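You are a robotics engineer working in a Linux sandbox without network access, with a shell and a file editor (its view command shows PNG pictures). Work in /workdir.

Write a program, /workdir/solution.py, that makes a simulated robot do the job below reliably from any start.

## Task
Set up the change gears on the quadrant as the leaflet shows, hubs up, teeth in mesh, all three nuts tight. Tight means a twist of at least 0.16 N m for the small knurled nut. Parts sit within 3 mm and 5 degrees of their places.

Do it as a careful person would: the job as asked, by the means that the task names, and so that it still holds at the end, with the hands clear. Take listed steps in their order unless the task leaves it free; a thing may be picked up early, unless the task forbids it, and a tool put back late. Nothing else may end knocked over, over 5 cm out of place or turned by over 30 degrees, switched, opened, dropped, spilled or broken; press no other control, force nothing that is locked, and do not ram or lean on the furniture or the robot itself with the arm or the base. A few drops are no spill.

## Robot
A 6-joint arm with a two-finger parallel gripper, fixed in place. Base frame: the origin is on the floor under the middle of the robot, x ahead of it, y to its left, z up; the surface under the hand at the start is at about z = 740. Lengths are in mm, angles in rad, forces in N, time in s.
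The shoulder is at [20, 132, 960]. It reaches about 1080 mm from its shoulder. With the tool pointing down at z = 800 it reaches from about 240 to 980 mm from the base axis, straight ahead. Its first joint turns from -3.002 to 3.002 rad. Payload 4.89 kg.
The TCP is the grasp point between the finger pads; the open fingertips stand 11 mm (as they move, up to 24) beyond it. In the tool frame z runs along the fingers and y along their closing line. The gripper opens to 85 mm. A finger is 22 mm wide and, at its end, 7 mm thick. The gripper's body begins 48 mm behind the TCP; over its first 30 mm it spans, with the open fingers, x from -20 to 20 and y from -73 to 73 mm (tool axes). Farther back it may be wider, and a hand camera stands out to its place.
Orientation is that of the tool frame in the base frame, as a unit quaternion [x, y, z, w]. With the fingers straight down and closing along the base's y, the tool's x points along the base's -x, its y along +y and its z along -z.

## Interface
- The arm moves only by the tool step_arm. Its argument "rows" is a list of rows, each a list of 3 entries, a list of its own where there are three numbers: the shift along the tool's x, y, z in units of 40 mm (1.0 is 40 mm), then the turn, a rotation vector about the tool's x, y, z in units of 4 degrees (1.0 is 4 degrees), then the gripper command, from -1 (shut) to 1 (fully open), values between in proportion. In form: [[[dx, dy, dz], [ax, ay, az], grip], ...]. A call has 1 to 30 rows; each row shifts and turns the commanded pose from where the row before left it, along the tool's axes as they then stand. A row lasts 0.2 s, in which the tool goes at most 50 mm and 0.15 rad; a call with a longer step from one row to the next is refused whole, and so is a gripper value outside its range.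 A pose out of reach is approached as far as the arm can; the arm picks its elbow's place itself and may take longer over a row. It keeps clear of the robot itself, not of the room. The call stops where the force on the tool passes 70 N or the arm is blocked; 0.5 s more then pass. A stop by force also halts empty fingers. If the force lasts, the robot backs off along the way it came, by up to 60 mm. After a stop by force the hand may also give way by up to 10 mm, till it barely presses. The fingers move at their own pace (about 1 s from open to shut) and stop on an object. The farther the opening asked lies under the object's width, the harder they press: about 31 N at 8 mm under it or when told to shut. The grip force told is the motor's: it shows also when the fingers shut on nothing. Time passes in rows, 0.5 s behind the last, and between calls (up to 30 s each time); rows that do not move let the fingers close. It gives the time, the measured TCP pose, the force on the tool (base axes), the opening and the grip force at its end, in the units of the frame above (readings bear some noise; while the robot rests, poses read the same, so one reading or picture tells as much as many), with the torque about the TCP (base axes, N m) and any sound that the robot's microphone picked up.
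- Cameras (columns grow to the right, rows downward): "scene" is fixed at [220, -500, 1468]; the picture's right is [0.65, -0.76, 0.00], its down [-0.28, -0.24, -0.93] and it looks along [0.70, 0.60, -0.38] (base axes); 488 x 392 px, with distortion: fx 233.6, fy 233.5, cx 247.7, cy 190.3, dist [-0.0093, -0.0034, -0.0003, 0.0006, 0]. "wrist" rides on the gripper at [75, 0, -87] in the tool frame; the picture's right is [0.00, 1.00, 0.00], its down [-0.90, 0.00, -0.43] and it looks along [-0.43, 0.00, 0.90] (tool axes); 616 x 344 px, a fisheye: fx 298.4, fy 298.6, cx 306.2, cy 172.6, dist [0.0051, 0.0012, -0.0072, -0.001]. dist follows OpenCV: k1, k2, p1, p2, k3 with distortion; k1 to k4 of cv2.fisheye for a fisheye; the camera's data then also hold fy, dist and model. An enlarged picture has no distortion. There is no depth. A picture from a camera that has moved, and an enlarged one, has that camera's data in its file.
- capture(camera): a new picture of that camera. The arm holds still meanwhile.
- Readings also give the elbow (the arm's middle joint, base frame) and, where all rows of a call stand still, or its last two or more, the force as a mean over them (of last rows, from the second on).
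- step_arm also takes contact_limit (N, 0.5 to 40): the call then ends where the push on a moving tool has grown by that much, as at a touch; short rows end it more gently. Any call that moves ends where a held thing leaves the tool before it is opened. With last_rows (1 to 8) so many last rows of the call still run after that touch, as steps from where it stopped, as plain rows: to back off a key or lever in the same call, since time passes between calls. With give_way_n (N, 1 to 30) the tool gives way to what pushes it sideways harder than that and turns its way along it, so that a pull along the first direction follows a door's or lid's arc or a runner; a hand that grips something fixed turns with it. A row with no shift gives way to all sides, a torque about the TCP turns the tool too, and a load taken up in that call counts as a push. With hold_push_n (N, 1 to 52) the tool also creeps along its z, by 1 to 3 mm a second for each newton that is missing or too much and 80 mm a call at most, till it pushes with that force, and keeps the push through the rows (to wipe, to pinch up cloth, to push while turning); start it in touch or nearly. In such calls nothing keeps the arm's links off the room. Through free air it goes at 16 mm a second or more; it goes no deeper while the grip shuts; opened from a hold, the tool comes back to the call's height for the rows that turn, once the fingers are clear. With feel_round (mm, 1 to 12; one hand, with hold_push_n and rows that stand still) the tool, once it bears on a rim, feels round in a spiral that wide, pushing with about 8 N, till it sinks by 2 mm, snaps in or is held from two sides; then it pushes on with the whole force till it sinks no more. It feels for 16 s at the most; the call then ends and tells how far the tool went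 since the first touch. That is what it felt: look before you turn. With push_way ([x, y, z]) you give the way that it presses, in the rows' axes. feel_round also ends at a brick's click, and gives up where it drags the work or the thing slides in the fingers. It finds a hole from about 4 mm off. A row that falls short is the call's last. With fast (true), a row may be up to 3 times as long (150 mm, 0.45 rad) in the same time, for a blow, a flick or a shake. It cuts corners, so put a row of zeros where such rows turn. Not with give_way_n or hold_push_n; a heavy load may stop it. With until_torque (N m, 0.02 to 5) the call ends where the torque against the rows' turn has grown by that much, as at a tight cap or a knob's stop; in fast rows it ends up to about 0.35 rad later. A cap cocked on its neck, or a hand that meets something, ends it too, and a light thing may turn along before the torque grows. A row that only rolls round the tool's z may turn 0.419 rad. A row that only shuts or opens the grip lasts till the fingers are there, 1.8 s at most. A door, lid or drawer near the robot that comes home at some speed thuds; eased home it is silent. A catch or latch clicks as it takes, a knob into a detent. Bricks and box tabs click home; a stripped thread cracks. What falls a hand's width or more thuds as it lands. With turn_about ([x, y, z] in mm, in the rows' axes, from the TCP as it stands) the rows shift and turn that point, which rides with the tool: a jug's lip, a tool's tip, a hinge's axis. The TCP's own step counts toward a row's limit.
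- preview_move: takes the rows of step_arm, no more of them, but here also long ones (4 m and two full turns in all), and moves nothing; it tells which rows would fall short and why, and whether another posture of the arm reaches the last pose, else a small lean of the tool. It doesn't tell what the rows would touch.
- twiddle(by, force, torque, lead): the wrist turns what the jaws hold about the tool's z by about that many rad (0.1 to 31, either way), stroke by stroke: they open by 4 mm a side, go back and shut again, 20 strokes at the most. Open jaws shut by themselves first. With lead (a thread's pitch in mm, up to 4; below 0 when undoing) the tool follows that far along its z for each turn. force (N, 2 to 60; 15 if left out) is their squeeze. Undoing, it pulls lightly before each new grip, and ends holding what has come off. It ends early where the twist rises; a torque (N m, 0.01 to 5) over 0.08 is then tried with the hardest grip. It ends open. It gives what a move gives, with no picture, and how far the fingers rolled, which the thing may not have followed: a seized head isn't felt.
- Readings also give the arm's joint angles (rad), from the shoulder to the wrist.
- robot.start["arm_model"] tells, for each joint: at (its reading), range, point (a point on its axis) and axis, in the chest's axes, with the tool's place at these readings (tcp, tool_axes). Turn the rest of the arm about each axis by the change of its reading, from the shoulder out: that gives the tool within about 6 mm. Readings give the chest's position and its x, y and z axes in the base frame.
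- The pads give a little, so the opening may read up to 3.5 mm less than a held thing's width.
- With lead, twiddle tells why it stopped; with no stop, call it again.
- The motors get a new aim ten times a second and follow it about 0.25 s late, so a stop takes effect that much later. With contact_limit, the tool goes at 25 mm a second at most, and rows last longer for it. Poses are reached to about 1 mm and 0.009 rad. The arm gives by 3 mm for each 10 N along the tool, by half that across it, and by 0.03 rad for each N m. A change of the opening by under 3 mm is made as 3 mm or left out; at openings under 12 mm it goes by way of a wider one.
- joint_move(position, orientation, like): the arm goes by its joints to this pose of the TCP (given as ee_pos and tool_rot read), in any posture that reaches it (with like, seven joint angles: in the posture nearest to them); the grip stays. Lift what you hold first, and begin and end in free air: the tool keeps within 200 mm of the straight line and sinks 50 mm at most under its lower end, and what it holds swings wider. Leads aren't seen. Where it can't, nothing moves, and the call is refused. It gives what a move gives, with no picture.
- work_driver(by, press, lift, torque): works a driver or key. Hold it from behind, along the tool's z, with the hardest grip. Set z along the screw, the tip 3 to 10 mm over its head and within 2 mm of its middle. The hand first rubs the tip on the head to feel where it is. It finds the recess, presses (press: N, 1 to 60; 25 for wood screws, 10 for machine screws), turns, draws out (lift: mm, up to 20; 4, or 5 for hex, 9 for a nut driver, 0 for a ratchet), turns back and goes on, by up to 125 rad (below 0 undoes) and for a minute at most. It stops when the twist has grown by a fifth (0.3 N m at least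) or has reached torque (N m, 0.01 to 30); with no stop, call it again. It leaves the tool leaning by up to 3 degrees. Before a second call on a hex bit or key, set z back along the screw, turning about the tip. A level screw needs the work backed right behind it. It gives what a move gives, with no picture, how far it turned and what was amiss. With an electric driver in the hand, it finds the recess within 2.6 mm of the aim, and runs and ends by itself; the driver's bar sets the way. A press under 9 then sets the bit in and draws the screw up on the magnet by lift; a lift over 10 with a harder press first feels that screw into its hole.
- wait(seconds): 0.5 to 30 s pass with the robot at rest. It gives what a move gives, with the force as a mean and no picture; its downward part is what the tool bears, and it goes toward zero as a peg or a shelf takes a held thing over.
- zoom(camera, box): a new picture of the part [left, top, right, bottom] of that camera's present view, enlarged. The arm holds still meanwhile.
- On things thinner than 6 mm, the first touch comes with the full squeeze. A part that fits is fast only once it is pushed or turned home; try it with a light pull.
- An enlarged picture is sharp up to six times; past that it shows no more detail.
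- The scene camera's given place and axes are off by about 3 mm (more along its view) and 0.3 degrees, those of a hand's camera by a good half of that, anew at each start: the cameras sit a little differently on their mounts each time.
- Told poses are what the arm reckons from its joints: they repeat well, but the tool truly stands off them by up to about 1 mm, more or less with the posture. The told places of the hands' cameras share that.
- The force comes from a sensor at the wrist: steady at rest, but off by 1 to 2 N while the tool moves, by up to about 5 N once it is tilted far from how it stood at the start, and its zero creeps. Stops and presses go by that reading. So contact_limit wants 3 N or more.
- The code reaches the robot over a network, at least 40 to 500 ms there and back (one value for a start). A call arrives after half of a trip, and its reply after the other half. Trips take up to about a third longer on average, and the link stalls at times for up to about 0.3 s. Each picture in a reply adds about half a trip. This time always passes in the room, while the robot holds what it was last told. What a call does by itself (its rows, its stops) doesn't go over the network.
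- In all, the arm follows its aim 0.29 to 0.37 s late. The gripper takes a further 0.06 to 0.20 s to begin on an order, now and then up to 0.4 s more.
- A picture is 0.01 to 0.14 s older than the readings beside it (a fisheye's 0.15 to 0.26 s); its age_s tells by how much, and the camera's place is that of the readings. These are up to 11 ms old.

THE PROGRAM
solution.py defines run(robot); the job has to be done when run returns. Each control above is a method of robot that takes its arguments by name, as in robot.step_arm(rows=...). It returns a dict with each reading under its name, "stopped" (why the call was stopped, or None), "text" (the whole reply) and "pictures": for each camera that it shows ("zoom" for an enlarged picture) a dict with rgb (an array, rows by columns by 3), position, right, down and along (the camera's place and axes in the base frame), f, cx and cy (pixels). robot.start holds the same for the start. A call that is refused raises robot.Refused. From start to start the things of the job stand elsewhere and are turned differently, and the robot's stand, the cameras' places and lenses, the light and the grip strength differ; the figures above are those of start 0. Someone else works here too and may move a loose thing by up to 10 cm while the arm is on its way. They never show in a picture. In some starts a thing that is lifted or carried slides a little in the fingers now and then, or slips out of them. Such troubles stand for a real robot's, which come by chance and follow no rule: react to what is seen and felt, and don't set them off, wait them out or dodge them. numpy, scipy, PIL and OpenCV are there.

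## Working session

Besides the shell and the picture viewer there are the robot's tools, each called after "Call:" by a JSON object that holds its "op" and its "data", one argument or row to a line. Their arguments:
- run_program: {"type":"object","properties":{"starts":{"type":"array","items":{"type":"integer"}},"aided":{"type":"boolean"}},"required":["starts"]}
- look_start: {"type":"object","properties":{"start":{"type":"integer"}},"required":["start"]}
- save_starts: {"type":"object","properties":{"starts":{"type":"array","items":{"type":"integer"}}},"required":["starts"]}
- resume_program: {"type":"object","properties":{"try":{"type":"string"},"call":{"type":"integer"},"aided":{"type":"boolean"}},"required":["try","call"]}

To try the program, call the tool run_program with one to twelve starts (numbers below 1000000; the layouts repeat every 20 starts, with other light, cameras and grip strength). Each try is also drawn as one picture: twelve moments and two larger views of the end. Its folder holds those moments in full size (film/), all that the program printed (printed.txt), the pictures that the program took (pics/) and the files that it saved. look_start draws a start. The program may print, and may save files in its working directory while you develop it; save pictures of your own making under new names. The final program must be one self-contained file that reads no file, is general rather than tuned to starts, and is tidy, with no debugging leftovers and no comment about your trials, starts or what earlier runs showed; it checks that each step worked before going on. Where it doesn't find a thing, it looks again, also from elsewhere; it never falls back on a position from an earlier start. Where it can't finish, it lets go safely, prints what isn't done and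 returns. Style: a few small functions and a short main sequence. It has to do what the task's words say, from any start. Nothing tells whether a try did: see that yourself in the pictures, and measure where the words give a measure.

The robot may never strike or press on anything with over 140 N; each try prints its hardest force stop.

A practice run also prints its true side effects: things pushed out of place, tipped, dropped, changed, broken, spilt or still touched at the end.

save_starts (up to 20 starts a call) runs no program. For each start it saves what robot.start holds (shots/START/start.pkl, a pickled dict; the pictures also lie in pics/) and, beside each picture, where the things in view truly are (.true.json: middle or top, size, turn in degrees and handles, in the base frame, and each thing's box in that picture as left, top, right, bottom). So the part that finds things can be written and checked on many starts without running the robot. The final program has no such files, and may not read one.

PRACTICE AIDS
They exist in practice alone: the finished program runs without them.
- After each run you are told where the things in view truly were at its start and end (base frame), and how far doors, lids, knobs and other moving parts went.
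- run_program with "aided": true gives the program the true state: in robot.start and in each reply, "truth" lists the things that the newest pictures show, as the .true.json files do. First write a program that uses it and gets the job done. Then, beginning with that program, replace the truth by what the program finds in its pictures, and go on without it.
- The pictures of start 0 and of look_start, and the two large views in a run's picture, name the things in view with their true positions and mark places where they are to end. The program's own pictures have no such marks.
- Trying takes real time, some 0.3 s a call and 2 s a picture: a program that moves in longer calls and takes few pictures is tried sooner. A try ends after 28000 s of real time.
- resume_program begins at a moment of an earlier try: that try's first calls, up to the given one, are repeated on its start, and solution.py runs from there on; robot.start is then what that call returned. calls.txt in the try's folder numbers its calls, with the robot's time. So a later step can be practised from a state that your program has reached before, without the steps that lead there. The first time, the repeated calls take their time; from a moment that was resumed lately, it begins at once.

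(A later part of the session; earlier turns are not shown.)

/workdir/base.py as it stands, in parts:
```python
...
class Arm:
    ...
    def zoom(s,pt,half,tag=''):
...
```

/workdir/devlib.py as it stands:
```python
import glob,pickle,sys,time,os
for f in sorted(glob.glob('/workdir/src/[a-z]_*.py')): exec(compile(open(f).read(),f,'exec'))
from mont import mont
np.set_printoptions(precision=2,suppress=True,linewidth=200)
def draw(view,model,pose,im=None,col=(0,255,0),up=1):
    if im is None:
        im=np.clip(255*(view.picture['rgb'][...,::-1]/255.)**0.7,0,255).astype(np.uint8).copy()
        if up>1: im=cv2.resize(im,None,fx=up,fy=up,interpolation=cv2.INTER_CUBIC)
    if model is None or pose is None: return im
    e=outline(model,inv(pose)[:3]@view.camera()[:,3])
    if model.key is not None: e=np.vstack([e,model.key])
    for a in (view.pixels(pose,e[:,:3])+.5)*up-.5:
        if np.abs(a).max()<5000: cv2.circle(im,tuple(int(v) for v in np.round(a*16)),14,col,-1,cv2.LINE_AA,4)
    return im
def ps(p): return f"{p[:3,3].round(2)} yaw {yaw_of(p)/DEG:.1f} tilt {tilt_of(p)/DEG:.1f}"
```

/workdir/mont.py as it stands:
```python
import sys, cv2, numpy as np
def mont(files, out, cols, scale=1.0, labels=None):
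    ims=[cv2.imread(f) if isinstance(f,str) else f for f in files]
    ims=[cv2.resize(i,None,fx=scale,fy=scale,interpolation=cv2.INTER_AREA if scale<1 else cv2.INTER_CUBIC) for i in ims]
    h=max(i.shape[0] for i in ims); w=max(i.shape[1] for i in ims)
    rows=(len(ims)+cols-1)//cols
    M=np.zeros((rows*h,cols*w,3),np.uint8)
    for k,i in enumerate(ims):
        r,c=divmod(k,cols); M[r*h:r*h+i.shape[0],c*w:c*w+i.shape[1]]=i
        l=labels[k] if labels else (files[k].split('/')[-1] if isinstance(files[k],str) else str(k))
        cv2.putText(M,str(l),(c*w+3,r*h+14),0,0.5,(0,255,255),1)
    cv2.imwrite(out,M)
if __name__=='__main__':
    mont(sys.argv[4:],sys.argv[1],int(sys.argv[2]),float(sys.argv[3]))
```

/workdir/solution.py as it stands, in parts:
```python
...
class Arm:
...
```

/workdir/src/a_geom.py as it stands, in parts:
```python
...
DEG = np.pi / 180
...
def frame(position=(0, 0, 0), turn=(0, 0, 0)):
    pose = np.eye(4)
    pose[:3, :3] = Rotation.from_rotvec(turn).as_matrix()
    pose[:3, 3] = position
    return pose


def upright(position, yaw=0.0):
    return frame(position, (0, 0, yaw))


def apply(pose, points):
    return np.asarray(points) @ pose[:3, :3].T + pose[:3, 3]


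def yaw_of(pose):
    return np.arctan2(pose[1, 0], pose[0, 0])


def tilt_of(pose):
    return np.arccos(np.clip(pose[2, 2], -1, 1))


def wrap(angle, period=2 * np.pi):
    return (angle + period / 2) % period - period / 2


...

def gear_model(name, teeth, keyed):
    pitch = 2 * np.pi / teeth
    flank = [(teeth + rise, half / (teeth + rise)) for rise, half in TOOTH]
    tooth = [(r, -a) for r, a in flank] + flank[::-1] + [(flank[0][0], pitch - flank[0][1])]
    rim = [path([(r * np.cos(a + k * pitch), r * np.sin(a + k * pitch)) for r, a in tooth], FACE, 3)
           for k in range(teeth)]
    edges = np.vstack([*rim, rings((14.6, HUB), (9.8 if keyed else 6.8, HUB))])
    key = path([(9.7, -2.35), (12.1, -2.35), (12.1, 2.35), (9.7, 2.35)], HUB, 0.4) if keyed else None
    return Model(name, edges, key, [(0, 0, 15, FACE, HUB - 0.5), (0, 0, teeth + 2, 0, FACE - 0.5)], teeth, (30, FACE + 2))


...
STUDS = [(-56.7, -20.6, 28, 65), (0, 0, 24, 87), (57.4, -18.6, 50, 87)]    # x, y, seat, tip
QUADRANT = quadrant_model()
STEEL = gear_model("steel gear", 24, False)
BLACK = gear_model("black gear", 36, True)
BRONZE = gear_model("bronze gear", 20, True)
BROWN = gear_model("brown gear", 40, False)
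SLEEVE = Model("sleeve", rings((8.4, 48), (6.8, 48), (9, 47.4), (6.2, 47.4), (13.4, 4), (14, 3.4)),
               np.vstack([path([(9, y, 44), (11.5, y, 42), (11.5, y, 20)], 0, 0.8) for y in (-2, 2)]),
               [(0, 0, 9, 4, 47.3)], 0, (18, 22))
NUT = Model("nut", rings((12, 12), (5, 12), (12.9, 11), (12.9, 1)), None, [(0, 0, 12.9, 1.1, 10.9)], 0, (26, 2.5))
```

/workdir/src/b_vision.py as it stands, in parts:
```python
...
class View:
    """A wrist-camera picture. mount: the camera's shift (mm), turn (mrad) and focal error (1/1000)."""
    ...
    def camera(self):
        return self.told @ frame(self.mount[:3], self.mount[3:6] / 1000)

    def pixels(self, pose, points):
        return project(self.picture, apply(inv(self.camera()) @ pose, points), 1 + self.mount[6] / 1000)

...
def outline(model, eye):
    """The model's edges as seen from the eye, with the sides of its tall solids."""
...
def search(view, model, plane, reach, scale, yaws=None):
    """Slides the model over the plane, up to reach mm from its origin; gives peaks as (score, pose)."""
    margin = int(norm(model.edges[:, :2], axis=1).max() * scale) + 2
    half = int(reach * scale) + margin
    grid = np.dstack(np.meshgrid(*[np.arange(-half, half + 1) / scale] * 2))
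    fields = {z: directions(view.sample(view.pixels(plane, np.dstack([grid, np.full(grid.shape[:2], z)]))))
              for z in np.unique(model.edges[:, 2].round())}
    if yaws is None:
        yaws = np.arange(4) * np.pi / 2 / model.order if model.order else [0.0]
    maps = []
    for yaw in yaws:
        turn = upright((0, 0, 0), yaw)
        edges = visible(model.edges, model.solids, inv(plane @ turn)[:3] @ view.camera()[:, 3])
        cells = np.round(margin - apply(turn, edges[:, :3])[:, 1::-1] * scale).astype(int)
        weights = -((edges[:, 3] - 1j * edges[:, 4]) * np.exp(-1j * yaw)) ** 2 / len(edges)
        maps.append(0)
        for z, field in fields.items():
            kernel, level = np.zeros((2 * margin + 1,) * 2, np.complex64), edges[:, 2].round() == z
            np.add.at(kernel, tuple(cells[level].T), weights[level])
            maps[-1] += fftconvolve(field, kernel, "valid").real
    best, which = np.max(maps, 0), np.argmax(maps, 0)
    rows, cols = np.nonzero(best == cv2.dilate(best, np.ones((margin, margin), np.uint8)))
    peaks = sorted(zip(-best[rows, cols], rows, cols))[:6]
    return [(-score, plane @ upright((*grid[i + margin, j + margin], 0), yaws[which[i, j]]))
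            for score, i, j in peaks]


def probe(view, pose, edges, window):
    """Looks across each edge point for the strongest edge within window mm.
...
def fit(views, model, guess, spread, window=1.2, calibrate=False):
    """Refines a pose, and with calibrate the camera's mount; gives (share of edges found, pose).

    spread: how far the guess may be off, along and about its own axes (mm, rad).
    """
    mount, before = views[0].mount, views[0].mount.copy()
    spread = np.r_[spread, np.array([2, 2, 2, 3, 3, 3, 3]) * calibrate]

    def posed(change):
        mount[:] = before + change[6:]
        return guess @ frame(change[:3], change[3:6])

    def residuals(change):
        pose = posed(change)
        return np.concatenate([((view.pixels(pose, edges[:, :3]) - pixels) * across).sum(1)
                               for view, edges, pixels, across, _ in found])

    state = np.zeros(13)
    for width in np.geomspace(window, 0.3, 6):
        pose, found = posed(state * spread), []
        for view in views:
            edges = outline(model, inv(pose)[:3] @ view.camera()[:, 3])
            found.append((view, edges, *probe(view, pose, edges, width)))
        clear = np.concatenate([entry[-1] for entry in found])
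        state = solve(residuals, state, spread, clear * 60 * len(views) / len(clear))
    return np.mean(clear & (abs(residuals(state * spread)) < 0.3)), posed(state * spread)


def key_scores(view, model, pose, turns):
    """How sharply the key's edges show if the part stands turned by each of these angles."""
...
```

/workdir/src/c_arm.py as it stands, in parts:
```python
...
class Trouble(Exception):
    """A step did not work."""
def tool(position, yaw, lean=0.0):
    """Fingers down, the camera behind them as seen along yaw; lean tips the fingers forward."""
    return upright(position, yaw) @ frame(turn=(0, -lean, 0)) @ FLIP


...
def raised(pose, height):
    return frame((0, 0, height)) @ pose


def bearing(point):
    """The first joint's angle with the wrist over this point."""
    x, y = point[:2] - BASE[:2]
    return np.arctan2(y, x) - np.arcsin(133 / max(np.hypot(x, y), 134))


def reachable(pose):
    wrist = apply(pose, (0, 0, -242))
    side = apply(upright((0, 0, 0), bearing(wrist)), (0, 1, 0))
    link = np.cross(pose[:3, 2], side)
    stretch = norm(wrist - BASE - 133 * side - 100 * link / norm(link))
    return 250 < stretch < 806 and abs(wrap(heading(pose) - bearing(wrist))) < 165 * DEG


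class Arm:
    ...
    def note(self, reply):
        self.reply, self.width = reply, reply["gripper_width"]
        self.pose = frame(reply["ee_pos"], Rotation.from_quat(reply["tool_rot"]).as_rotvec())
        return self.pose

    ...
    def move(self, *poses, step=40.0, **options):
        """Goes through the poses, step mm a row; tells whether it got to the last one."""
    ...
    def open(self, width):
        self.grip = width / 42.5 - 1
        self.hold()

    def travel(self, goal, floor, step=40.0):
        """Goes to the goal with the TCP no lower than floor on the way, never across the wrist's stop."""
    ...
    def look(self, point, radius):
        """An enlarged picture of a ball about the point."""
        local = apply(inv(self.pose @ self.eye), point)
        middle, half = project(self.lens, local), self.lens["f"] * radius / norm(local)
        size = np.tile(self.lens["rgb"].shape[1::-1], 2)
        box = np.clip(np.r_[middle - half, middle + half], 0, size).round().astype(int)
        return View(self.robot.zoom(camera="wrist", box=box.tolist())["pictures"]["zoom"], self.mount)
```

```bash
cd /workdir; cat > src/d_find.py <<'EOF'


# ---------------------------------------------------------------- finding things

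Thing = namedtuple("Thing", "model pose")
PARTS = [BROWN, BLACK, STEEL, BRONZE, SLEEVE, NUT]
BENCH_Z = 740.0
FLAT = (1.5, 1.5, 0.5, 0.002, 0.002, 0.05)    # how far a search may be off for a thing that lies flat


class Bench:
    """What is known of the quadrant and the parts."""

    def __init__(self, quadrant):
        self.quadrant, self.loose, self.fitted = quadrant, [], []
        self.z, self.front = quadrant[2, 3], yaw_of(quadrant) + np.pi / 2
        self.clear_z = self.z + 135    # a carried part passes over the studs

    def stud(self, index, height):
        return apply(self.quadrant, (*STUDS[index][:2], height))


def watch(arm, point, distance, radius, yaw, floor, slant=18 * DEG):
    """Takes the camera to the point and looks; where the arm is short, it looks more obliquely."""
    for lean in np.arange(0, 50, 5) * DEG:
        pose = tool(point, yaw if lean < 12 * DEG else bearing(point), lean)
        pose = pose @ frame(distance * np.array([np.sin(slant), 0, -np.cos(slant)]) - arm.eye[:3, 3])
        if reachable(pose) and reachable(raised(pose, max(0, floor - pose[2, 3]))):
            arm.travel(pose, floor)
            return arm.look(point, radius)
    raise Trouble("a place is too far away to look at")


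def find_quadrant(arm):
    """Finds the quadrant, and from several views of it how the camera really sits on the hand."""
    for azimuth in np.array([-15, 25, -50, 60, -85]) * DEG:
        arm.travel(tool(apply(upright(BASE, azimuth), (500, 0, 140)), azimuth, 8 * DEG), BENCH_Z + 300)
        view = View(arm.robot.capture(camera="wrist")["pictures"]["wrist"], arm.mount)
        plane = upright((*apply(view.camera(), (0, 0, 480))[:2], BENCH_Z))
        score, pose = search(view, QUADRANT, plane, 380, 0.4, np.arange(0, 360, 4) * DEG)[0]
        if score < 0.38:
            continue
        middle = apply(pose, (0, -8, 35))
        views = [watch(arm, middle, 250, 112, bearing(middle), BENCH_Z + 170)]
        yaws = yaw_of(pose) + np.add.outer([0, 180], np.arange(-5, 6)).ravel() * DEG
        score, pose = search(views[0], QUADRANT, upright(pose[:3, 3]), 20, 1.2, yaws)[0]
        if score < 0.45:
            continue
        views += [watch(arm, middle, distance, 112, bearing(middle) + turn * DEG, BENCH_Z + 170, slant * DEG)
                  for turn, distance, slant in ((-120, 250, 18), (-50, 210, 30), (50, 210, 30), (120, 250, 18))]
        for window in (5, 1.5):
            share, pose = fit(views, QUADRANT, pose, (3, 3, 3, 0.002, 0.002, 0.02), window, calibrate=True)
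        if share > 0.6:
            return pose
    raise Trouble("the quadrant was not found")


def covers(thing, point, margin=0.0):
    """Whether the point lies within the margin of the thing's footprint."""
    x, y, _ = apply(inv(thing.pose), point)
    if thing.model is QUADRANT:
        return abs(x) < 105 + margin and abs(y + 8) < 42 + margin
    return np.hypot(x, y) < norm(thing.model.edges[:, :2], axis=1).max() + margin


def scan(arm, bench, point):
    """Looks at the bench round the point and notes anew which parts lie there."""
    plane = upright((*point[:2], bench.z), bench.front)
    view = watch(arm, plane[:3, 3], 400, 175, bench.front, bench.clear_z + 60, 16 * DEG)
    seen = [Thing(QUADRANT, bench.quadrant)]
    for model in PARTS:
        for score, pose in search(view, model, plane, 135, 2.0):
            if score > 0.4 and not any(covers(thing, pose[:3, 3], 8) for thing in seen):
                seen.append(Thing(model, pose))
    bench.loose = seen[1:] + [old for old in bench.loose
                              if abs(apply(inv(plane), old.pose[:3, 3])).max() > 125
                              and not any(covers(thing, old.pose[:3, 3]) for thing in seen)]


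def survey(arm, bench, wanted):
    """Scans the bench from the quadrant outwards until all the wanted parts are known."""
    for x, y in [(x, y) for x in (-120, 120, -360, 360, -600, 600) for y in (-125, 115)]:
        names = [thing.model.name for thing in bench.loose]
        if all(names.count(model.name) >= sum(other is model for other in wanted) for model in wanted):
            return
        try:
            scan(arm, bench, apply(bench.quadrant, (x, y, 0)))
        except Trouble:
            continue
EOF
cat > dev_tail.py <<'EOF'


# ================= development only
import pickle as _pk, time as _tm
np.set_printoptions(precision=2, suppress=True, linewidth=200)
_LOG = []
def _ps(p): return f"{p[:3,3].round(2)} yaw {yaw_of(p)/DEG:.1f} tilt {tilt_of(p)/DEG:.1f}"
def _pic(v):
    d = dict(v.picture); d['rgb'] = cv2.imencode('.jpg', d['rgb'], [1, 97])[1]; return d
_fit, _search, _note = fit, search, Arm.note
def fit(views, model, guess, spread, window=1.2, calibrate=False):
    s, p = _fit(views, model, guess, spread, window, calibrate)
    _LOG.append(dict(kind='fit', pics=[_pic(v) for v in views], model=model.name, guess=guess, pose=p, spread=spread, mount=views[0].mount.copy(), truth=_STATE.get('truth'), tool=_STATE['arm'].pose))
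    print(f"  fit#{len(_LOG)-1} {model.name} {s:.2f} {_ps(p)}", views[0].mount if calibrate else '')
    return s, p
def search(view, model, plane, reach, scale, yaws=None):
    pk = _search(view, model, plane, reach, scale, yaws)
    if reach > 100 and model.name == 'nut':
        _LOG.append(dict(kind='scan', pics=[_pic(view)], plane=plane, mount=view.mount.copy(), truth=_STATE.get('truth')))
    if reach < 100 or model is QUADRANT: print(f"  search {model.name}", [round(float(a[0]), 2) for a in pk[:3]], pk[0][1][:3, 3].round())
    return pk
_STATE = {}
class _Spy:
    def __init__(s, robot): s._r = robot; s.start = robot.start; s.Refused = robot.Refused; s.n = 0
    def __getattr__(s, name):
        def call(**kw):
            r = getattr(s._r, name)(**kw); s.n += 1
            if r.get('truth'): _STATE['truth'] = r['truth']
            o = {k: v for k, v in kw.items() if k not in ('rows', 'camera', 'box')}
            if 'ee_pos' in r and (o or r['stopped'] or r['grasp_force'] > 3 or 'sound' in r['text']):
                extra = [l for l in r['text'].split('\n') if not l.startswith(('t:', 'ee_pos', 'tool_rot', 'wrist_force', 'ft_torque', 'gripper_w', 'grasp_f', 'joint', 'elbow', 'chest'))]
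                print(f" [{s.n}] t{r['t']} {name} {o} p{r['ee_pos']} F{r['wrist_force']} M{r['ft_torque']} w{r['gripper_width']} g{r['grasp_force']}", ' | '.join(extra).replace('the force on the tool changed by as much as was asked; the commanded pose now lies on the row\'s line, as far along as the tool got', 'TOUCH'))
            return r
        return call
_init = Arm.__init__
def _init2(self, robot): _STATE['arm'] = self; _init(self, robot)
Arm.__init__ = _init2
_run = run
def run(robot):
    try: _run(_Spy(robot))
    finally: _pk.dump(_LOG, open('log.pkl', 'wb')); print('cpu', round(_tm.process_time()))
EOF
cat > exp1.py <<'EOF'

def run(robot):
    arm = Arm(robot)
    bench = Bench(find_quadrant(arm))
    survey(arm, bench, [SLEEVE, STEEL, BLACK, BRONZE, BROWN, NUT, NUT, NUT, NUT])
    for t in bench.loose: print(t.model.name, t.pose[:3,3].round())
    for t in bench.loose[:8]:
        for turn in ((0, 100) if t.model.key is not None else (0,)):
            v = watch(arm, apply(t.pose,(0,0,15)), 200, 55, bench.front + turn*DEG, bench.clear_z)
            s, p = search(v, t.model, t.pose, 12, 3)[0]
            fit([v], t.model, p, FLAT)
EOF
cat > build.sh <<'EOF'
#!/bin/bash
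cd /workdir; cat src/[a-z]_*.py "$@" > solution.py; python3 -m py_compile solution.py && wc -l solution.py; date
EOF
chmod +x build.sh; ./build.sh exp1.py dev_tail.py
```

```text
507 solution.py
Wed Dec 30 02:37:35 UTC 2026
```

Call:
{"op": "run_program", "data": {
  "starts": [40,41,46],
  "aided": true
}}

```text
start 40: the program ran to its end; ended at 195 s after 63 calls; force stops 0; side effects: none; picture: runs/006_start40/film.png
truly, at the start (base frame, mm): keyed sleeve middle [557.0, 531.0, 764.0], turned -141.0 degrees; bright steel gear middle [748.0, 425.0, 751.0], turned -160.0 degrees; black keyed gear middle [697.0, 169.0, 751.0], turned 24.0 degrees; bronze keyed gear middle [548.0, 142.0, 751.0], turned 32.0 degrees; brown fibre gear middle [441.0, 611.0, 751.0], turned -63.0 degrees; small knurled nut middle [474.0, 113.0, 746.0], turned -73.0 degrees; small knurled nut middle [699.0, 31.0, 746.0], turned -20.0 degrees; small knurled nut middle [651.0, 39.0, 746.0], turned 99.0 degrees
truly, at the end (base frame, mm): keyed sleeve middle [557.0, 531.0, 764.0], turned -141.0 degrees; black keyed gear middle [697.0, 169.0, 751.0], turned 24.0 degrees; bronze keyed gear middle [548.0, 142.0, 751.0], turned 32.0 degrees; brown fibre gear middle [441.0, 611.0, 751.0], turned -63.0 degrees; small knurled nut middle [474.0, 113.0, 746.0], turned -73.0 degrees; small knurled nut middle [699.0, 31.0, 746.0], turned -20.0 degrees; small knurled nut middle [651.0, 39.0, 746.0], turned 99.0 degrees
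  search quadrant [0.36, 0.29, 0.28] [1013.   85.  740.]
  search quadrant [0.63, 0.35, 0.33] [589. 308. 740.]
  search quadrant [0.7] [589. 311. 740.]
  fit#0 quadrant 0.64 [589.41 310.47 738.05] yaw -90.1 tilt 0.1 [-0.62 -1.19 -2.21 -3.25 -0.19  3.86 -1.58]
  fit#1 quadrant 0.64 [589.42 310.45 738.56] yaw -90.2 tilt 0.1 [-0.48 -1.   -2.6  -3.35 -0.86  4.78 -1.83]
nut [650.  39. 739.]
nut [699.  32. 739.]
brown gear [440. 612. 739.]
black gear [697. 170. 739.]
sleeve [830. 147. 739.]
sleeve [831. 227. 739.]
bronze gear [548. 142. 739.]
nut [473. 113. 739.]
steel gear [748. 426. 739.]
sleeve [558. 532. 739.]
  search nut [0.85] [650.  39. 739.]
  fit#14 nut 0.66 [649.93  39.32 740.1 ] yaw -0.2 tilt 0.0 
  search nut [0.85] [699.  32. 739.]
  fit#15 nut 0.67 [698.37  31.85 740.01] yaw -0.2 tilt 0.0 
  search brown gear [0.74] [441. 612. 739.]
  fit#16 brown gear 0.77 [440.59 612.25 738.86] yaw 0.2 tilt 0.1 
  search black gear [0.67] [697. 170. 739.]
  fit#17 black gear 0.85 [696.47 170.14 738.69] yaw 4.1 tilt 0.0 
  search black gear [0.59] [696. 170. 739.]
  fit#18 black gear 0.80 [696.42 170.17 738.85] yaw 4.1 tilt 0.1 
  search sleeve [0.48, 0.05] [833. 149. 739.]
  fit#19 sleeve 0.27 [832.39 148.79 738.31] yaw -0.2 tilt 0.0 
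  search sleeve [0.15, 0.09, 0.06] [833. 146. 739.]
  fit#20 sleeve 0.19 [832.37 145.79 738.56] yaw -0.2 tilt 0.0 
  search sleeve [0.45, 0.06] [834. 228. 739.]
  fit#21 sleeve 0.26 [834.05 228.05 738.58] yaw -0.2 tilt 0.0 
  search sleeve [0.16, 0.15, 0.07] [840. 224. 739.]
  fit#22 sleeve 0.22 [839.69 224.46 738.41] yaw -0.2 tilt 0.0 
  search bronze gear [0.87] [548. 143. 739.]
  fit#23 bronze gear 0.87 [547.82 142.92 738.81] yaw 13.4 tilt 0.0 
  search bronze gear [0.78] [548. 143. 739.]
  fit#24 bronze gear 0.77 [547.75 142.99 738.81] yaw 13.4 tilt 0.1 
  search nut [0.78] [474. 113. 739.]
  fit#25 nut 0.69 [473.23 113.29 740.04] yaw -0.2 tilt 0.0 
cpu 61

start 41: the program crashed; ended at 114 s after 30 calls; force stops 0; side effects: none; picture: runs/006_start41/film.png
truly, at the start (base frame, mm): keyed sleeve middle [821.0, -408.0, 764.0], turned 4.0 degrees; bright steel gear middle [859.0, -203.0, 751.0], turned 82.0 degrees; black keyed gear middle [576.0, -212.0, 751.0], turned 24.0 degrees; brown fibre gear middle [874.0, 38.0, 751.0], turned -26.0 degrees; small knurled nut middle [717.0, -429.0, 746.0], turned -143.0 degrees; small knurled nut middle [644.0, -272.0, 746.0], turned -148.0 degrees; small knurled nut middle [564.0, -401.0, 746.0], turned -55.0 degrees
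truly, at the end (base frame, mm): keyed sleeve middle [821.0, -408.0, 764.0], turned 4.0 degrees; bright steel gear middle [859.0, -203.0, 751.0], turned 82.0 degrees; black keyed gear middle [576.0, -212.0, 751.0], turned 24.0 degrees; brown fibre gear middle [874.0, 38.0, 751.0], turned -26.0 degrees; small knurled nut middle [717.0, -429.0, 746.0], turned -143.0 degrees; small knurled nut middle [644.0, -272.0, 746.0], turned -148.0 degrees; small knurled nut middle [564.0, -401.0, 746.0], turned -55.0 degrees
  search quadrant [0.54, 0.31, 0.29] [ 707. -340.  740.]
  search quadrant [0.82] [ 708. -340.  740.]
  fit#0 quadrant 0.56 [ 708.61 -338.92  739.14] yaw -135.0 tilt 0.1 [ 0.83 -0.4  -0.44 -0.99  0.75 -0.9  -0.08]
  fit#1 quadrant 0.56 [ 708.62 -338.91  739.05] yaw -134.9 tilt 0.1 [ 0.76 -0.46 -0.36 -1.06  1.07 -1.28 -0.12]
  search quadrant [0.27, 0.26, 0.24] [687. 252. 740.]
  search quadrant [0.55, 0.33, 0.3] [ 709. -339.  740.]
  search quadrant [0.83] [ 709. -338.  740.]
  fit#2 quadrant 0.54 [ 708.71 -338.97  739.72] yaw -134.7 tilt 0.1 [ 0.5  -0.24 -0.85 -1.52  2.29 -5.28  0.45]
  fit#3 quadrant 0.54 [ 708.73 -338.96  740.  ] yaw -134.6 tilt 0.1 [ 0.23 -0.14 -1.17 -1.6   3.52 -7.01  0.69]
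  search quadrant [0.3, 0.3, 0.25] [169. 793. 740.]
  search quadrant [0.28, 0.27, 0.27] [ -155. -1041.   740.]
cpu 57
Traceback (most recent call last):
  File "solution.py", line 506, in run
    try: _run(_Spy(robot))
         ~~~~^^^^^^^^^^^^^
  File "solution.py", line 459, in run
    bench = Bench(find_quadrant(arm))
                  ~~~~~~~~~~~~~^^^^^
  File "solution.py", line 421, in find_quadrant
    raise Trouble("the quadrant was not found")
<run_path>.Trouble: the quadrant was not found

start 46: the program crashed; ended at 155 s after 41 calls; force stops 0; side effects: none; picture: runs/006_start46/film.png
truly, at the start (base frame, mm): keyed sleeve middle [647.0, 408.0, 764.0], turned 14.0 degrees; bright steel gear middle [578.0, 411.0, 751.0], turned -92.0 degrees; black keyed gear middle [777.0, -27.0, 751.0], turned -177.0 degrees; bronze keyed gear middle [757.0, 345.0, 751.0], turned -117.0 degrees; brown fibre gear middle [677.0, 495.0, 751.0], turned -178.0 degrees; small knurled nut middle [722.0, 279.0, 746.0], turned 23.0 degrees; small knurled nut middle [508.0, -17.0, 746.0], turned -105.0 degrees; small knurled nut middle [785.0, 116.0, 746.0], turned -159.0 degrees
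truly, at the end (base frame, mm): keyed sleeve middle [647.0, 408.0, 764.0], turned 14.0 degrees; bright steel gear middle [578.0, 411.0, 751.0], turned -92.0 degrees; black keyed gear middle [777.0, -27.0, 751.0], turned -177.0 degrees; bronze keyed gear middle [757.0, 345.0, 751.0], turned -117.0 degrees; brown fibre gear middle [677.0, 495.0, 751.0], turned -178.0 degrees; small knurled nut middle [722.0, 279.0, 746.0], turned 23.0 degrees; small knurled nut middle [508.0, -17.0, 746.0], turned -105.0 degrees; small knurled nut middle [785.0, 116.0, 746.0], turned -159.0 degrees
  search quadrant [0.44, 0.34, 0.32] [637. 207. 740.]
  search quadrant [0.79] [639. 211. 740.]
  fit#0 quadrant 0.57 [639.77 211.25 739.73] yaw -90.0 tilt 0.1 [ 0.88 -0.24 -0.21 -3.9  -2.23 -0.93  0.2 ]
  fit#1 quadrant 0.57 [639.77 211.24 739.67] yaw -90.0 tilt 0.1 [ 0.96 -0.31 -0.23 -4.08 -2.61 -0.66  0.53]
  search quadrant [0.63, 0.28, 0.27] [641. 211. 740.]
  search quadrant [0.83] [640. 211. 740.]
  fit#2 quadrant 0.57 [639.7  211.29 739.76] yaw -89.8 tilt 0.1 [ 0.9  -0.69 -0.53 -5.36 -1.53 -3.93  1.71]
  fit#3 quadrant 0.57 [639.7  211.3  739.65] yaw -89.7 tilt 0.1 [ 0.75 -0.76 -0.58 -5.45 -0.79 -5.19  2.41]
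  search quadrant [0.35, 0.3, 0.28] [ 188. -722.  740.]
  search quadrant [0.48, 0.28, 0.25] [640. 215. 740.]
  search quadrant [0.82] [640. 211. 740.]
  fit#4 quadrant 0.55 [639.84 211.33 739.58] yaw -89.8 tilt 0.1 [ 0.68 -0.25 -0.51 -3.45 -0.43 -3.91  1.95]
  fit#5 quadrant 0.55 [639.83 211.32 739.6 ] yaw -89.8 tilt 0.2 [ 0.75 -0.05 -0.36 -2.77 -0.72 -3.69  1.4 ]
  search quadrant [0.29, 0.26, 0.26] [ -177. -1046.   740.]
cpu 59
Traceback (most recent call last):
  File "solution.py", line 506, in run
    try: _run(_Spy(robot))
         ~~~~^^^^^^^^^^^^^
  File "solution.py", line 459, in run
    bench = Bench(find_quadrant(arm))
                  ~~~~~~~~~~~~~^^^^^
  File "solution.py", line 421, in find_quadrant
    raise Trouble("the quadrant was not found")
<run_path>.Trouble: the quadrant was not found
```

```bash
cd /workdir; cat >> devlib.py <<'EOF'
def load(run): return pickle.load(open(f'/workdir/runs/{run}/log.pkl','rb'))
def views(e,mount=None):
    m=e['mount'].copy() if mount is None else mount
    return [View(dict(p,rgb=cv2.imdecode(p['rgb'],1)),m) for p in e['pics']]
def model(name): return next(v for v in globals().values() if isinstance(v,Model) and v.name==name)
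def drawfit(view,m,pose,w=0.3):
    im=draw(view,None,None)
    e=outline(m,inv(pose)[:3]@view.camera()[:,3]); px,ac,cl=probe(view,pose,e,w)
    for a,c in zip(view.pixels(pose,e[:,:3]),cl):
        if np.abs(a).max()<5000: cv2.circle(im,tuple(int(v) for v in np.round(a*16)),14,(0,255,0) if c else (0,0,255),-1,cv2.LINE_AA,4)
    return im
EOF
python3 - <<'EOF'
from devlib import *
ims=[]
for r in ('006_start41','006_start46'):
    e=load(r)[1]
    for v in views(e)[:3]: ims.append(drawfit(v,QUADRANT,e['pose'])[60:560])
mont(ims,'v/a.png',3)
EOF
```

```text
(no output)
```

View /workdir/v/a.png

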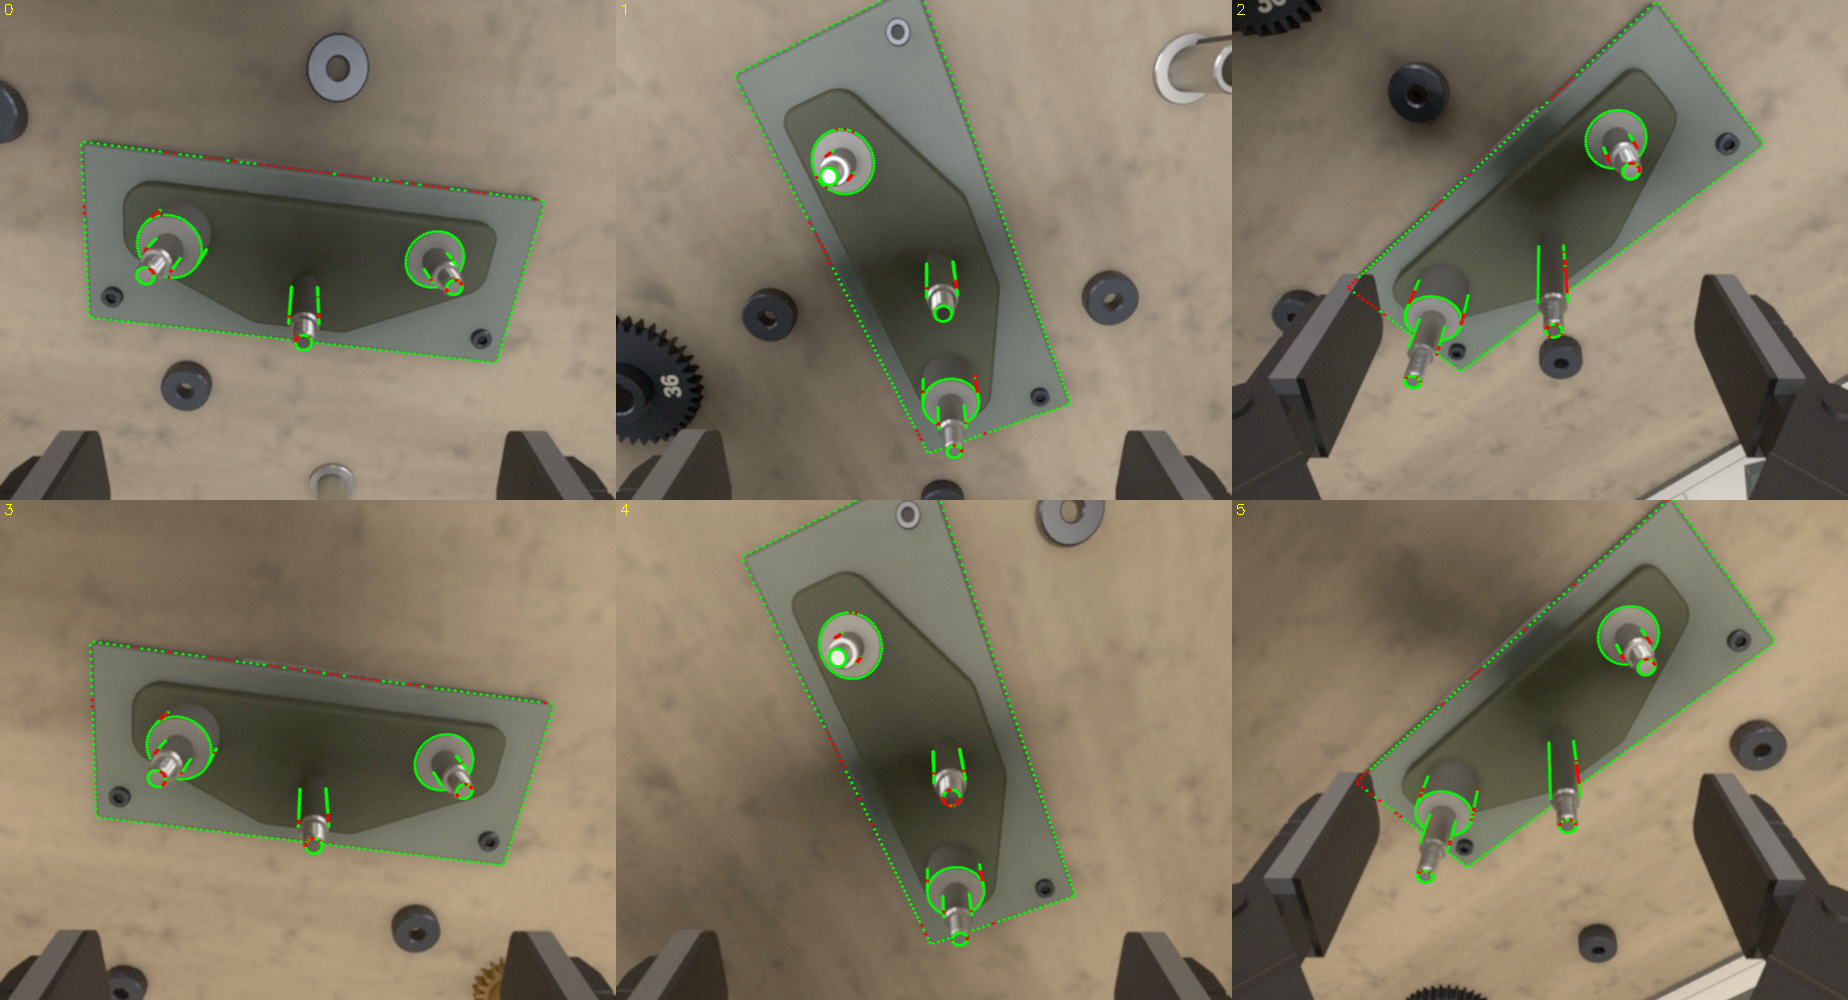

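```bash
cd /workdir; python3 - <<'EOF'
s=open('src/d_find.py').read()
a=s.index("        views += [watch(arm, middle, distance"); b=s.index("    raise Trouble(\"the quadrant was not found\")")
s=s[:a]+'''        views = [watch(arm, apply(pose, (x, y, tip - 25)), 175, 55, bearing(middle) + turn * DEG, BENCH_Z + 130,
                       slant * DEG)
                 for turn, slant in ((-110, 18), (0, 28), (110, 18)) for x, y, _, tip in STUDS]
        share, pose = fit(views, QUADRANT, pose, (3, 3, 3, 0.001, 0.001, 0.02), 5, calibrate=True)
        if share > 0.35:
            return pose
'''+s[b:]
a=s.index("def covers("); b=s.index("def scan(")
s=s[:a]+'''def gap(things, points):
    """The least distance in plan between the points and whatever stands about as high or higher."""
    gaps = [99.0]
    for thing in things:
        x, y, z = np.atleast_2d(apply(inv(thing.pose), points)).T
        gaps += [np.where(z < top + 4, np.hypot(x - a, y - b) - radius, 99).min()
                 for a, b, radius, _, top in thing.model.solids]
        if thing.model is QUADRANT:
            gaps.append(np.where(z < 28, np.maximum(abs(x) - 105, abs(y + 8) - 42), 99).min())
    return min(gaps)


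'''+s[b:]
s=s.replace("if score > 0.4 and not any(covers(thing, pose[:3, 3], 8) for thing in seen):","if score > (0.45 if model.order else 0.55) and gap(seen, pose[:3, 3]) > 8:")
s=s.replace("and not any(covers(thing, old.pose[:3, 3]) for thing in seen)]","and gap(seen, old.pose[:3, 3]) > 0]")
s+='''

def inspect(arm, bench, model, guess, spread=FLAT):
    """The exact pose of a part that stands near the guess, key and all, or None if it is not there."""
    count = model.order or 120
    turns, scores, first = np.arange(count) * 2 * np.pi / count, 0, None
    for swing in np.array([0, 100, -100, 50]) * DEG:
        view = watch(arm, apply(guess, (0, 0, 15)), 195, radius_of(model) + 20, bench.front + swing, bench.clear_z)
        score, pose = search(view, model, guess, 12, 3)[0]
        if score < 0.42:
            return None
        pose = fit([view], model, pose, spread)[1]
        if model.key is None:
            return pose
        first = pose if first is None else first
        pose = pose @ upright((0, 0, 0), yaw_of(first) - yaw_of(pose))
        scores = scores + key_scores(view, model, pose, turns)
        best = turns[scores.argmax()]
        print('   key', round((yaw_of(pose)+best)/DEG), scores.max().round(2), scores[abs(wrap(turns - best)) > 30 * DEG].max().round(2))
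        if scores.max() > 0.2 + scores[abs(wrap(turns - best)) > 30 * DEG].max():
            break
    return pose @ upright((0, 0, 0), best)
'''
open('src/d_find.py','w').write(s)
s=open('src/a_geom.py').read()
s=s.replace("[(0, 0, 9, 4, 47.3)], 0","[(0, 0, 9, 4, 47.3), (0, 0, 14, 0, 3.3)], 0")
s=s.replace('''def gear_model''','''def radius_of(model):
    return norm(model.edges[:, :2], axis=1).max()


def gear_model''')
open('src/a_geom.py','w').write(s)
s=open('src/b_vision.py').read()
s=s.replace("int(norm(model.edges[:, :2], axis=1).max() * scale) + 2","int(radius_of(model) * scale) + 2").replace("np.geomspace(window, 0.3, 6)","np.geomspace(window, 0.3, 8)")
open('src/b_vision.py','w').write(s)
EOF
cat > src/e_hand.py <<'EOF'


# ---------------------------------------------------------------- handling

PLAY = 14    # how much wider than a part the fingers open


def hand_points(pose, width):
    """Corners of the fingers, their links, the gripper's body and the camera."""
    corners = [(11, width / 2, TIPS), (11, width / 2 + 7, TIPS), (0, width / 2 + 7, TIPS),
               (13, width / 2 + 20, TIPS - 25), (0, width / 2 + 20, TIPS - 25),
               (15, width / 2 + 32, TIPS - 45), (0, width / 2 + 32, TIPS - 45), (20, 70, -45)]
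    points = [(x * a, y * b, z) for x, y, z in corners for a in (-1, 1) for b in (-1, 1)]
    return apply(pose, points + [(x, y, -65) for x in (60, 85, 110) for y in (-40, -20, 0, 20, 40)])


def grip_pose(thing, yaw, lean):
    """The tool's pose that has the part between the pads, the lowest corner of the fingers at grip height."""
    pose = tool(apply(thing.pose, (0, 0, thing.model.grip[1])), yaw, lean)
    back = min(6, 20 * lean)
    return raised(pose, (11 - back) * np.sin(lean)) @ frame((-back, 0, -TIPS))


def choose_grip(bench, thing, dislike):
    """The upright grip with room for the hand and the least dislike of its yaw, else a leaning one."""
    others = [Thing(QUADRANT, bench.quadrant), *bench.fitted,
              *(other for other in bench.loose if norm((other.pose - thing.pose)[:3, 3]) > 20)]
    grips = [(bench.front + turn * DEG, 0) for turn in range(-90, 91, 5)]
    grips += [(bearing(thing.pose[:3, 3]) + turn * DEG, lean * DEG)
              for turn in range(-20, 21, 10) for lean in range(6, 46, 3)]
    options = []
    for yaw, lean in grips:
        pose = grip_pose(thing, yaw, lean)
        if reachable(pose) and reachable(raised(pose, 50)):
            room = gap(others, hand_points(pose, thing.model.grip[0] + PLAY))
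            cost = max(0, 8 - room) + (20 + 10 * lean if lean else dislike(yaw)) + abs(wrap(yaw - bench.front))
            options.append((cost, yaw, lean))
    if not options:
        raise Trouble(f"the {thing.model.name} is out of reach")
    return grip_pose(thing, *min(options)[1:])


def holds(arm, model):
    return abs(arm.width - model.grip[0] + 1) < 4


def pick(arm, bench, thing, grip):
    """Takes the part up; gives its pose in the hand."""
    arm.open(thing.model.grip[0] + PLAY)
    arm.travel(raised(grip, 45), 0)
    if not arm.move(grip, step=5, contact_limit=6):
        raise Trouble("the fingers met something")
    arm.open(0)
    if not holds(arm, thing.model):
        raise Trouble("the grip missed")
    held = inv(arm.pose) @ thing.pose
    arm.move(raised(grip, 45), step=15)
    return held


def in_hand(arm, model, held):
    """Measures how the part sits between the fingers."""
    guess = arm.pose @ held
    view = arm.look(apply(guess, (0, 0, model.solids[0][4] / 2)), max(radius_of(model) + 8, 30))
    score, pose = search(view, model, guess, 6, 4, np.arange(-2, 3) * DEG if model.order else None)[0]
    share, pose = fit([view], model, pose, (1.5, 1.5, 1.0, 0.02, 0.02, 0.03))
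    print('   moved in hand', (inv(guess) @ pose)[:3, 3], Rotation.from_matrix((inv(guess) @ pose)[:3, :3]).as_rotvec() / DEG, 'in tool', (inv(arm.pose) @ pose)[:3, 3])
    return inv(arm.pose) @ pose


def meshing_yaw(model, position, mate, near):
    """The yaw closest to near at which the gear's teeth fall between those of its mate."""
    x, y = position[:2] - mate.pose[:2, 3]
    line = np.arctan2(y, x)
    yaw = line + np.pi + (np.pi - mate.model.order * (yaw_of(mate.pose) - line)) / model.order
    return near + wrap(yaw - near, 2 * np.pi / model.order)
EOF
cat > exp2.py <<'EOF'

def run(robot):
    arm = Arm(robot)
    bench = Bench(find_quadrant(arm))
    survey(arm, bench, [SLEEVE, STEEL, BLACK, BRONZE, BROWN, NUT, NUT, NUT])
    for t in bench.loose: print(t.model.name, t.pose[:3,3].round())
    done = {}
    for model, stud, seat, key, mate in [(SLEEVE,1,24,None,None),(STEEL,0,28,None,None),(BLACK,1,28,SLEEVE,STEEL),(BRONZE,1,50,BLACK,None),(BROWN,2,50,None,BRONZE),(NUT,0,50.5,None,None)]:
        print('=====', model.name)
        t = next(t for t in bench.loose if t.model is model)
        bench.loose = [o for o in bench.loose if o is not t]
        t = Thing(model, inspect(arm, bench, model, t.pose))
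        grip = choose_grip(bench, t, (lambda y: 5*abs(np.sin(y-yaw_of(t.pose)))) if model is SLEEVE else (lambda y: 0))
        held = pick(arm, bench, t, grip)
        yaw = yaw_of(done[key.name].pose) if key else yaw_of(tool((0,0,0), bench.front) @ held)
        pos = bench.stud(stud, seat)
        final = meshing_yaw(model, pos, done[mate.name], yaw) if mate else yaw
        if not key: yaw = final
        tip = STUDS[stud][3]
        arm.travel(upright(bench.stud(stud, tip + 12), yaw) @ inv(held), bench.clear_z, 25)
        held = in_hand(arm, model, held)
        if model is NUT:
            robot.zoom(camera='scene', box=[120,220,200,300])
            arm.move(upright(bench.stud(stud, tip + 3), yaw) @ inv(held), step=5)
            arm.move(upright(bench.stud(stud, tip - 6), yaw) @ inv(held), step=1, contact_limit=4)
            print('   height', apply(inv(bench.quadrant), (arm.pose @ held)[:3,3]))
            for k in range(5):
                arm.note(robot.twiddle(by=25, force=15, torque=0.25, lead=1.25))
                print('   height', apply(inv(bench.quadrant), (arm.pose @ held)[:3,3]))
                arm.look(bench.stud(stud, tip-5), 30)
            return
        arm.move(upright(bench.stud(stud, tip + 3), yaw) @ inv(held), step=5)
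        ok = True
        for h, y in [(seat + 13, yaw), (seat + 12, final), (seat - 3, final)]:
            ok = arm.move(upright(bench.stud(stud, h), y) @ inv(held), step=2, contact_limit=8)
            print('   height', apply(inv(bench.quadrant), (arm.pose @ held)[:3,3]))
            if not ok: break
        arm.open(model.grip[0] + 10)
        arm.move(raised(arm.aim, 60), step=15)
        p = inspect(arm, bench, model, upright(pos, final), (1,1,2,.002,.002,.05))
        print('   seated', apply(inv(bench.quadrant), p[:3,3]), (yaw_of(p)-final)/DEG)
        done[model.name] = Thing(model, p)
EOF
./build.sh exp2.py dev_tail.py
```

```text
644 solution.py
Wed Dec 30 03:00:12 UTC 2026
```

Call:
{"op": "run_program", "data": {
  "starts": [40],
  "aided": true
}}

```text
start 40: the program crashed; ended at 117 s after 45 calls; force stops 0; side effects: none; picture: runs/007_start40/film.png
truly, at the start (base frame, mm): keyed sleeve middle [557.0, 531.0, 764.0], turned -141.0 degrees; bright steel gear middle [748.0, 425.0, 751.0], turned -160.0 degrees; black keyed gear middle [697.0, 169.0, 751.0], turned 24.0 degrees; bronze keyed gear middle [548.0, 142.0, 751.0], turned 32.0 degrees; brown fibre gear middle [441.0, 611.0, 751.0], turned -63.0 degrees; small knurled nut middle [474.0, 113.0, 746.0], turned -73.0 degrees; small knurled nut middle [699.0, 31.0, 746.0], turned -20.0 degrees; small knurled nut middle [651.0, 39.0, 746.0], turned 99.0 degrees
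truly, at the end (base frame, mm): keyed sleeve middle [557.0, 531.0, 764.0], turned -141.0 degrees; bright steel gear middle [748.0, 425.0, 751.0], turned -160.0 degrees; black keyed gear middle [697.0, 169.0, 751.0], turned 24.0 degrees; bronze keyed gear middle [548.0, 142.0, 751.0], turned 32.0 degrees; brown fibre gear middle [441.0, 611.0, 751.0], turned -63.0 degrees; small knurled nut middle [474.0, 113.0, 746.0], turned -73.0 degrees; small knurled nut middle [699.0, 31.0, 746.0], turned -20.0 degrees; small knurled nut middle [651.0, 39.0, 746.0], turned 99.0 degrees; leaflet middle [923.0, 285.0, 873.0], turned -89.0 degrees
  search quadrant [0.36, 0.29, 0.28] [1013.   85.  740.]
  search quadrant [0.64, 0.33, 0.33] [589. 309. 740.]
  search quadrant [0.73] [589. 312. 740.]
  fit#0 quadrant 0.47 [589.55 310.71 737.6 ] yaw -90.0 tilt 0.0 [-0.78 -1.52 -1.62 -4.1   1.05  1.47 -1.99]
nut [650.  39. 738.]
nut [699.  32. 738.]
brown gear [441. 612. 738.]
black gear [697. 170. 738.]
sleeve [831. 147. 738.]
bronze gear [549. 143. 738.]
nut [474. 113. 738.]
steel gear [749. 426. 738.]
sleeve [557. 533. 738.]
===== sleeve
  search sleeve [0.47, 0.04, 0.04] [833. 149. 738.]
  fit#9 sleeve 0.29 [832.25 148.82 737.32] yaw 0.1 tilt 0.0 
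   key 285 0.53 0.31
 [45] t116.9 step_arm {'contact_limit': 6} p[833.1, 149.4, 823.4] F[0.3, -0.4, -0.6] M[0.04, 0.04, 0.0] w32.3 g0.1 stopped in row 3: TOUCH
cpu 35
Traceback (most recent call last):
  File "solution.py", line 643, in run
    try: _run(_Spy(robot))
         ~~~~^^^^^^^^^^^^^
  File "solution.py", line 575, in run
    held = pick(arm, bench, t, grip)
  File "solution.py", line 537, in pick
    raise Trouble("the fingers met something")
<run_path>.Trouble: the fingers met something
```

```bash
cd /workdir; d=$(ls -d runs/* | tail -1); echo $d; cut -c1-220 $d/printed.txt | head -90
```

```text
runs/007_start40
  search quadrant [0.36, 0.29, 0.28] [1013.   85.  740.]
  search quadrant [0.64, 0.33, 0.33] [589. 309. 740.]
  search quadrant [0.73] [589. 312. 740.]
  fit#0 quadrant 0.47 [589.55 310.71 737.6 ] yaw -90.0 tilt 0.0 [-0.78 -1.52 -1.62 -4.1   1.05  1.47 -1.99]
nut [650.  39. 738.]
nut [699.  32. 738.]
brown gear [441. 612. 738.]
black gear [697. 170. 738.]
sleeve [831. 147. 738.]
bronze gear [549. 143. 738.]
nut [474. 113. 738.]
steel gear [749. 426. 738.]
sleeve [557. 533. 738.]
===== sleeve
  search sleeve [0.47, 0.04, 0.04] [833. 149. 738.]
  fit#9 sleeve 0.29 [832.25 148.82 737.32] yaw 0.1 tilt 0.0 
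   key 285 0.53 0.31
 [45] t116.9 step_arm {'contact_limit': 6} p[833.1, 149.4, 823.4] F[0.3, -0.4, -0.6] M[0.04, 0.04, 0.0] w32.3 g0.1 stopped in row 3: TOUCH
cpu 35
Traceback (most recent call last):
  File "solution.py", line 643, in run
    try: _run(_Spy(robot))
         ~~~~^^^^^^^^^^^^^
  File "solution.py", line 575, in run
    held = pick(arm, bench, t, grip)
  File "solution.py", line 537, in pick
    raise Trouble("the fingers met something")
<run_path>.Trouble: the fingers met something
```

```bash
cd /workdir; python3 - <<'EOF'
from devlib import *
L=load('007_start40'); ims=[]
e=L[9]; ims.append(drawfit(views(e)[0],SLEEVE,e['pose']))
for e in L[1:9]:
    v=views(e)[0]; im=None
    out=[]
    for m in PARTS:
        for s,p in search(v,m,e['plane'],135,2.0):
            if s>0.35:
                out.append(f"{m.name[:6]}:{s:.2f}@{p[:2,3].round()}")
                if s>.5: im=draw(v,m,p,im)
    print(*out); ims.append(im if im is not None else draw(v,None,None))
mont(ims[:6],'v/a.png',3,0.85)
EOF
```

```text
sleeve:0.73@[557. 533.] sleeve:0.42@[577. 318.] sleeve:0.41@[589. 407.] nut:0.62@[580. 365.] nut:0.42@[552. 533.]
steel :0.75@[749. 426.] bronze:0.41@[744. 426.] sleeve:0.45@[570. 364.] sleeve:0.36@[591. 300.] nut:0.58@[570. 365.] nut:0.51@[750. 428.] nut:0.38@[611. 402.]
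bronze:0.68@[549. 143.] sleeve:0.40@[576. 303.] sleeve:0.37@[575. 254.] sleeve:0.37@[587. 217.] sleeve:0.35@[532. 144.] nut:0.89@[474. 114.] nut:0.69@[557. 140.] nut:0.43@[596. 263.] nut:0.36@[578. 254.]
black :0.58@[697. 170.] bronze:0.37@[696. 170.] sleeve:0.55@[830. 147.] sleeve:0.54@[570. 261.] sleeve:0.51@[831. 228.] sleeve:0.38@[687. 171.] nut:0.62@[698. 173.] nut:0.54@[571. 262.] nut:0.38@[611. 218.]
brown :0.61@[441. 612.] steel :0.38@[441. 613.] sleeve:0.45@[436. 615.] sleeve:0.43@[556. 536.] nut:0.57@[440. 613.] nut:0.40@[550. 536.]


sleeve:0.41@[647.  34.] nut:0.94@[650.  39.] nut:0.90@[699.  32.]
```

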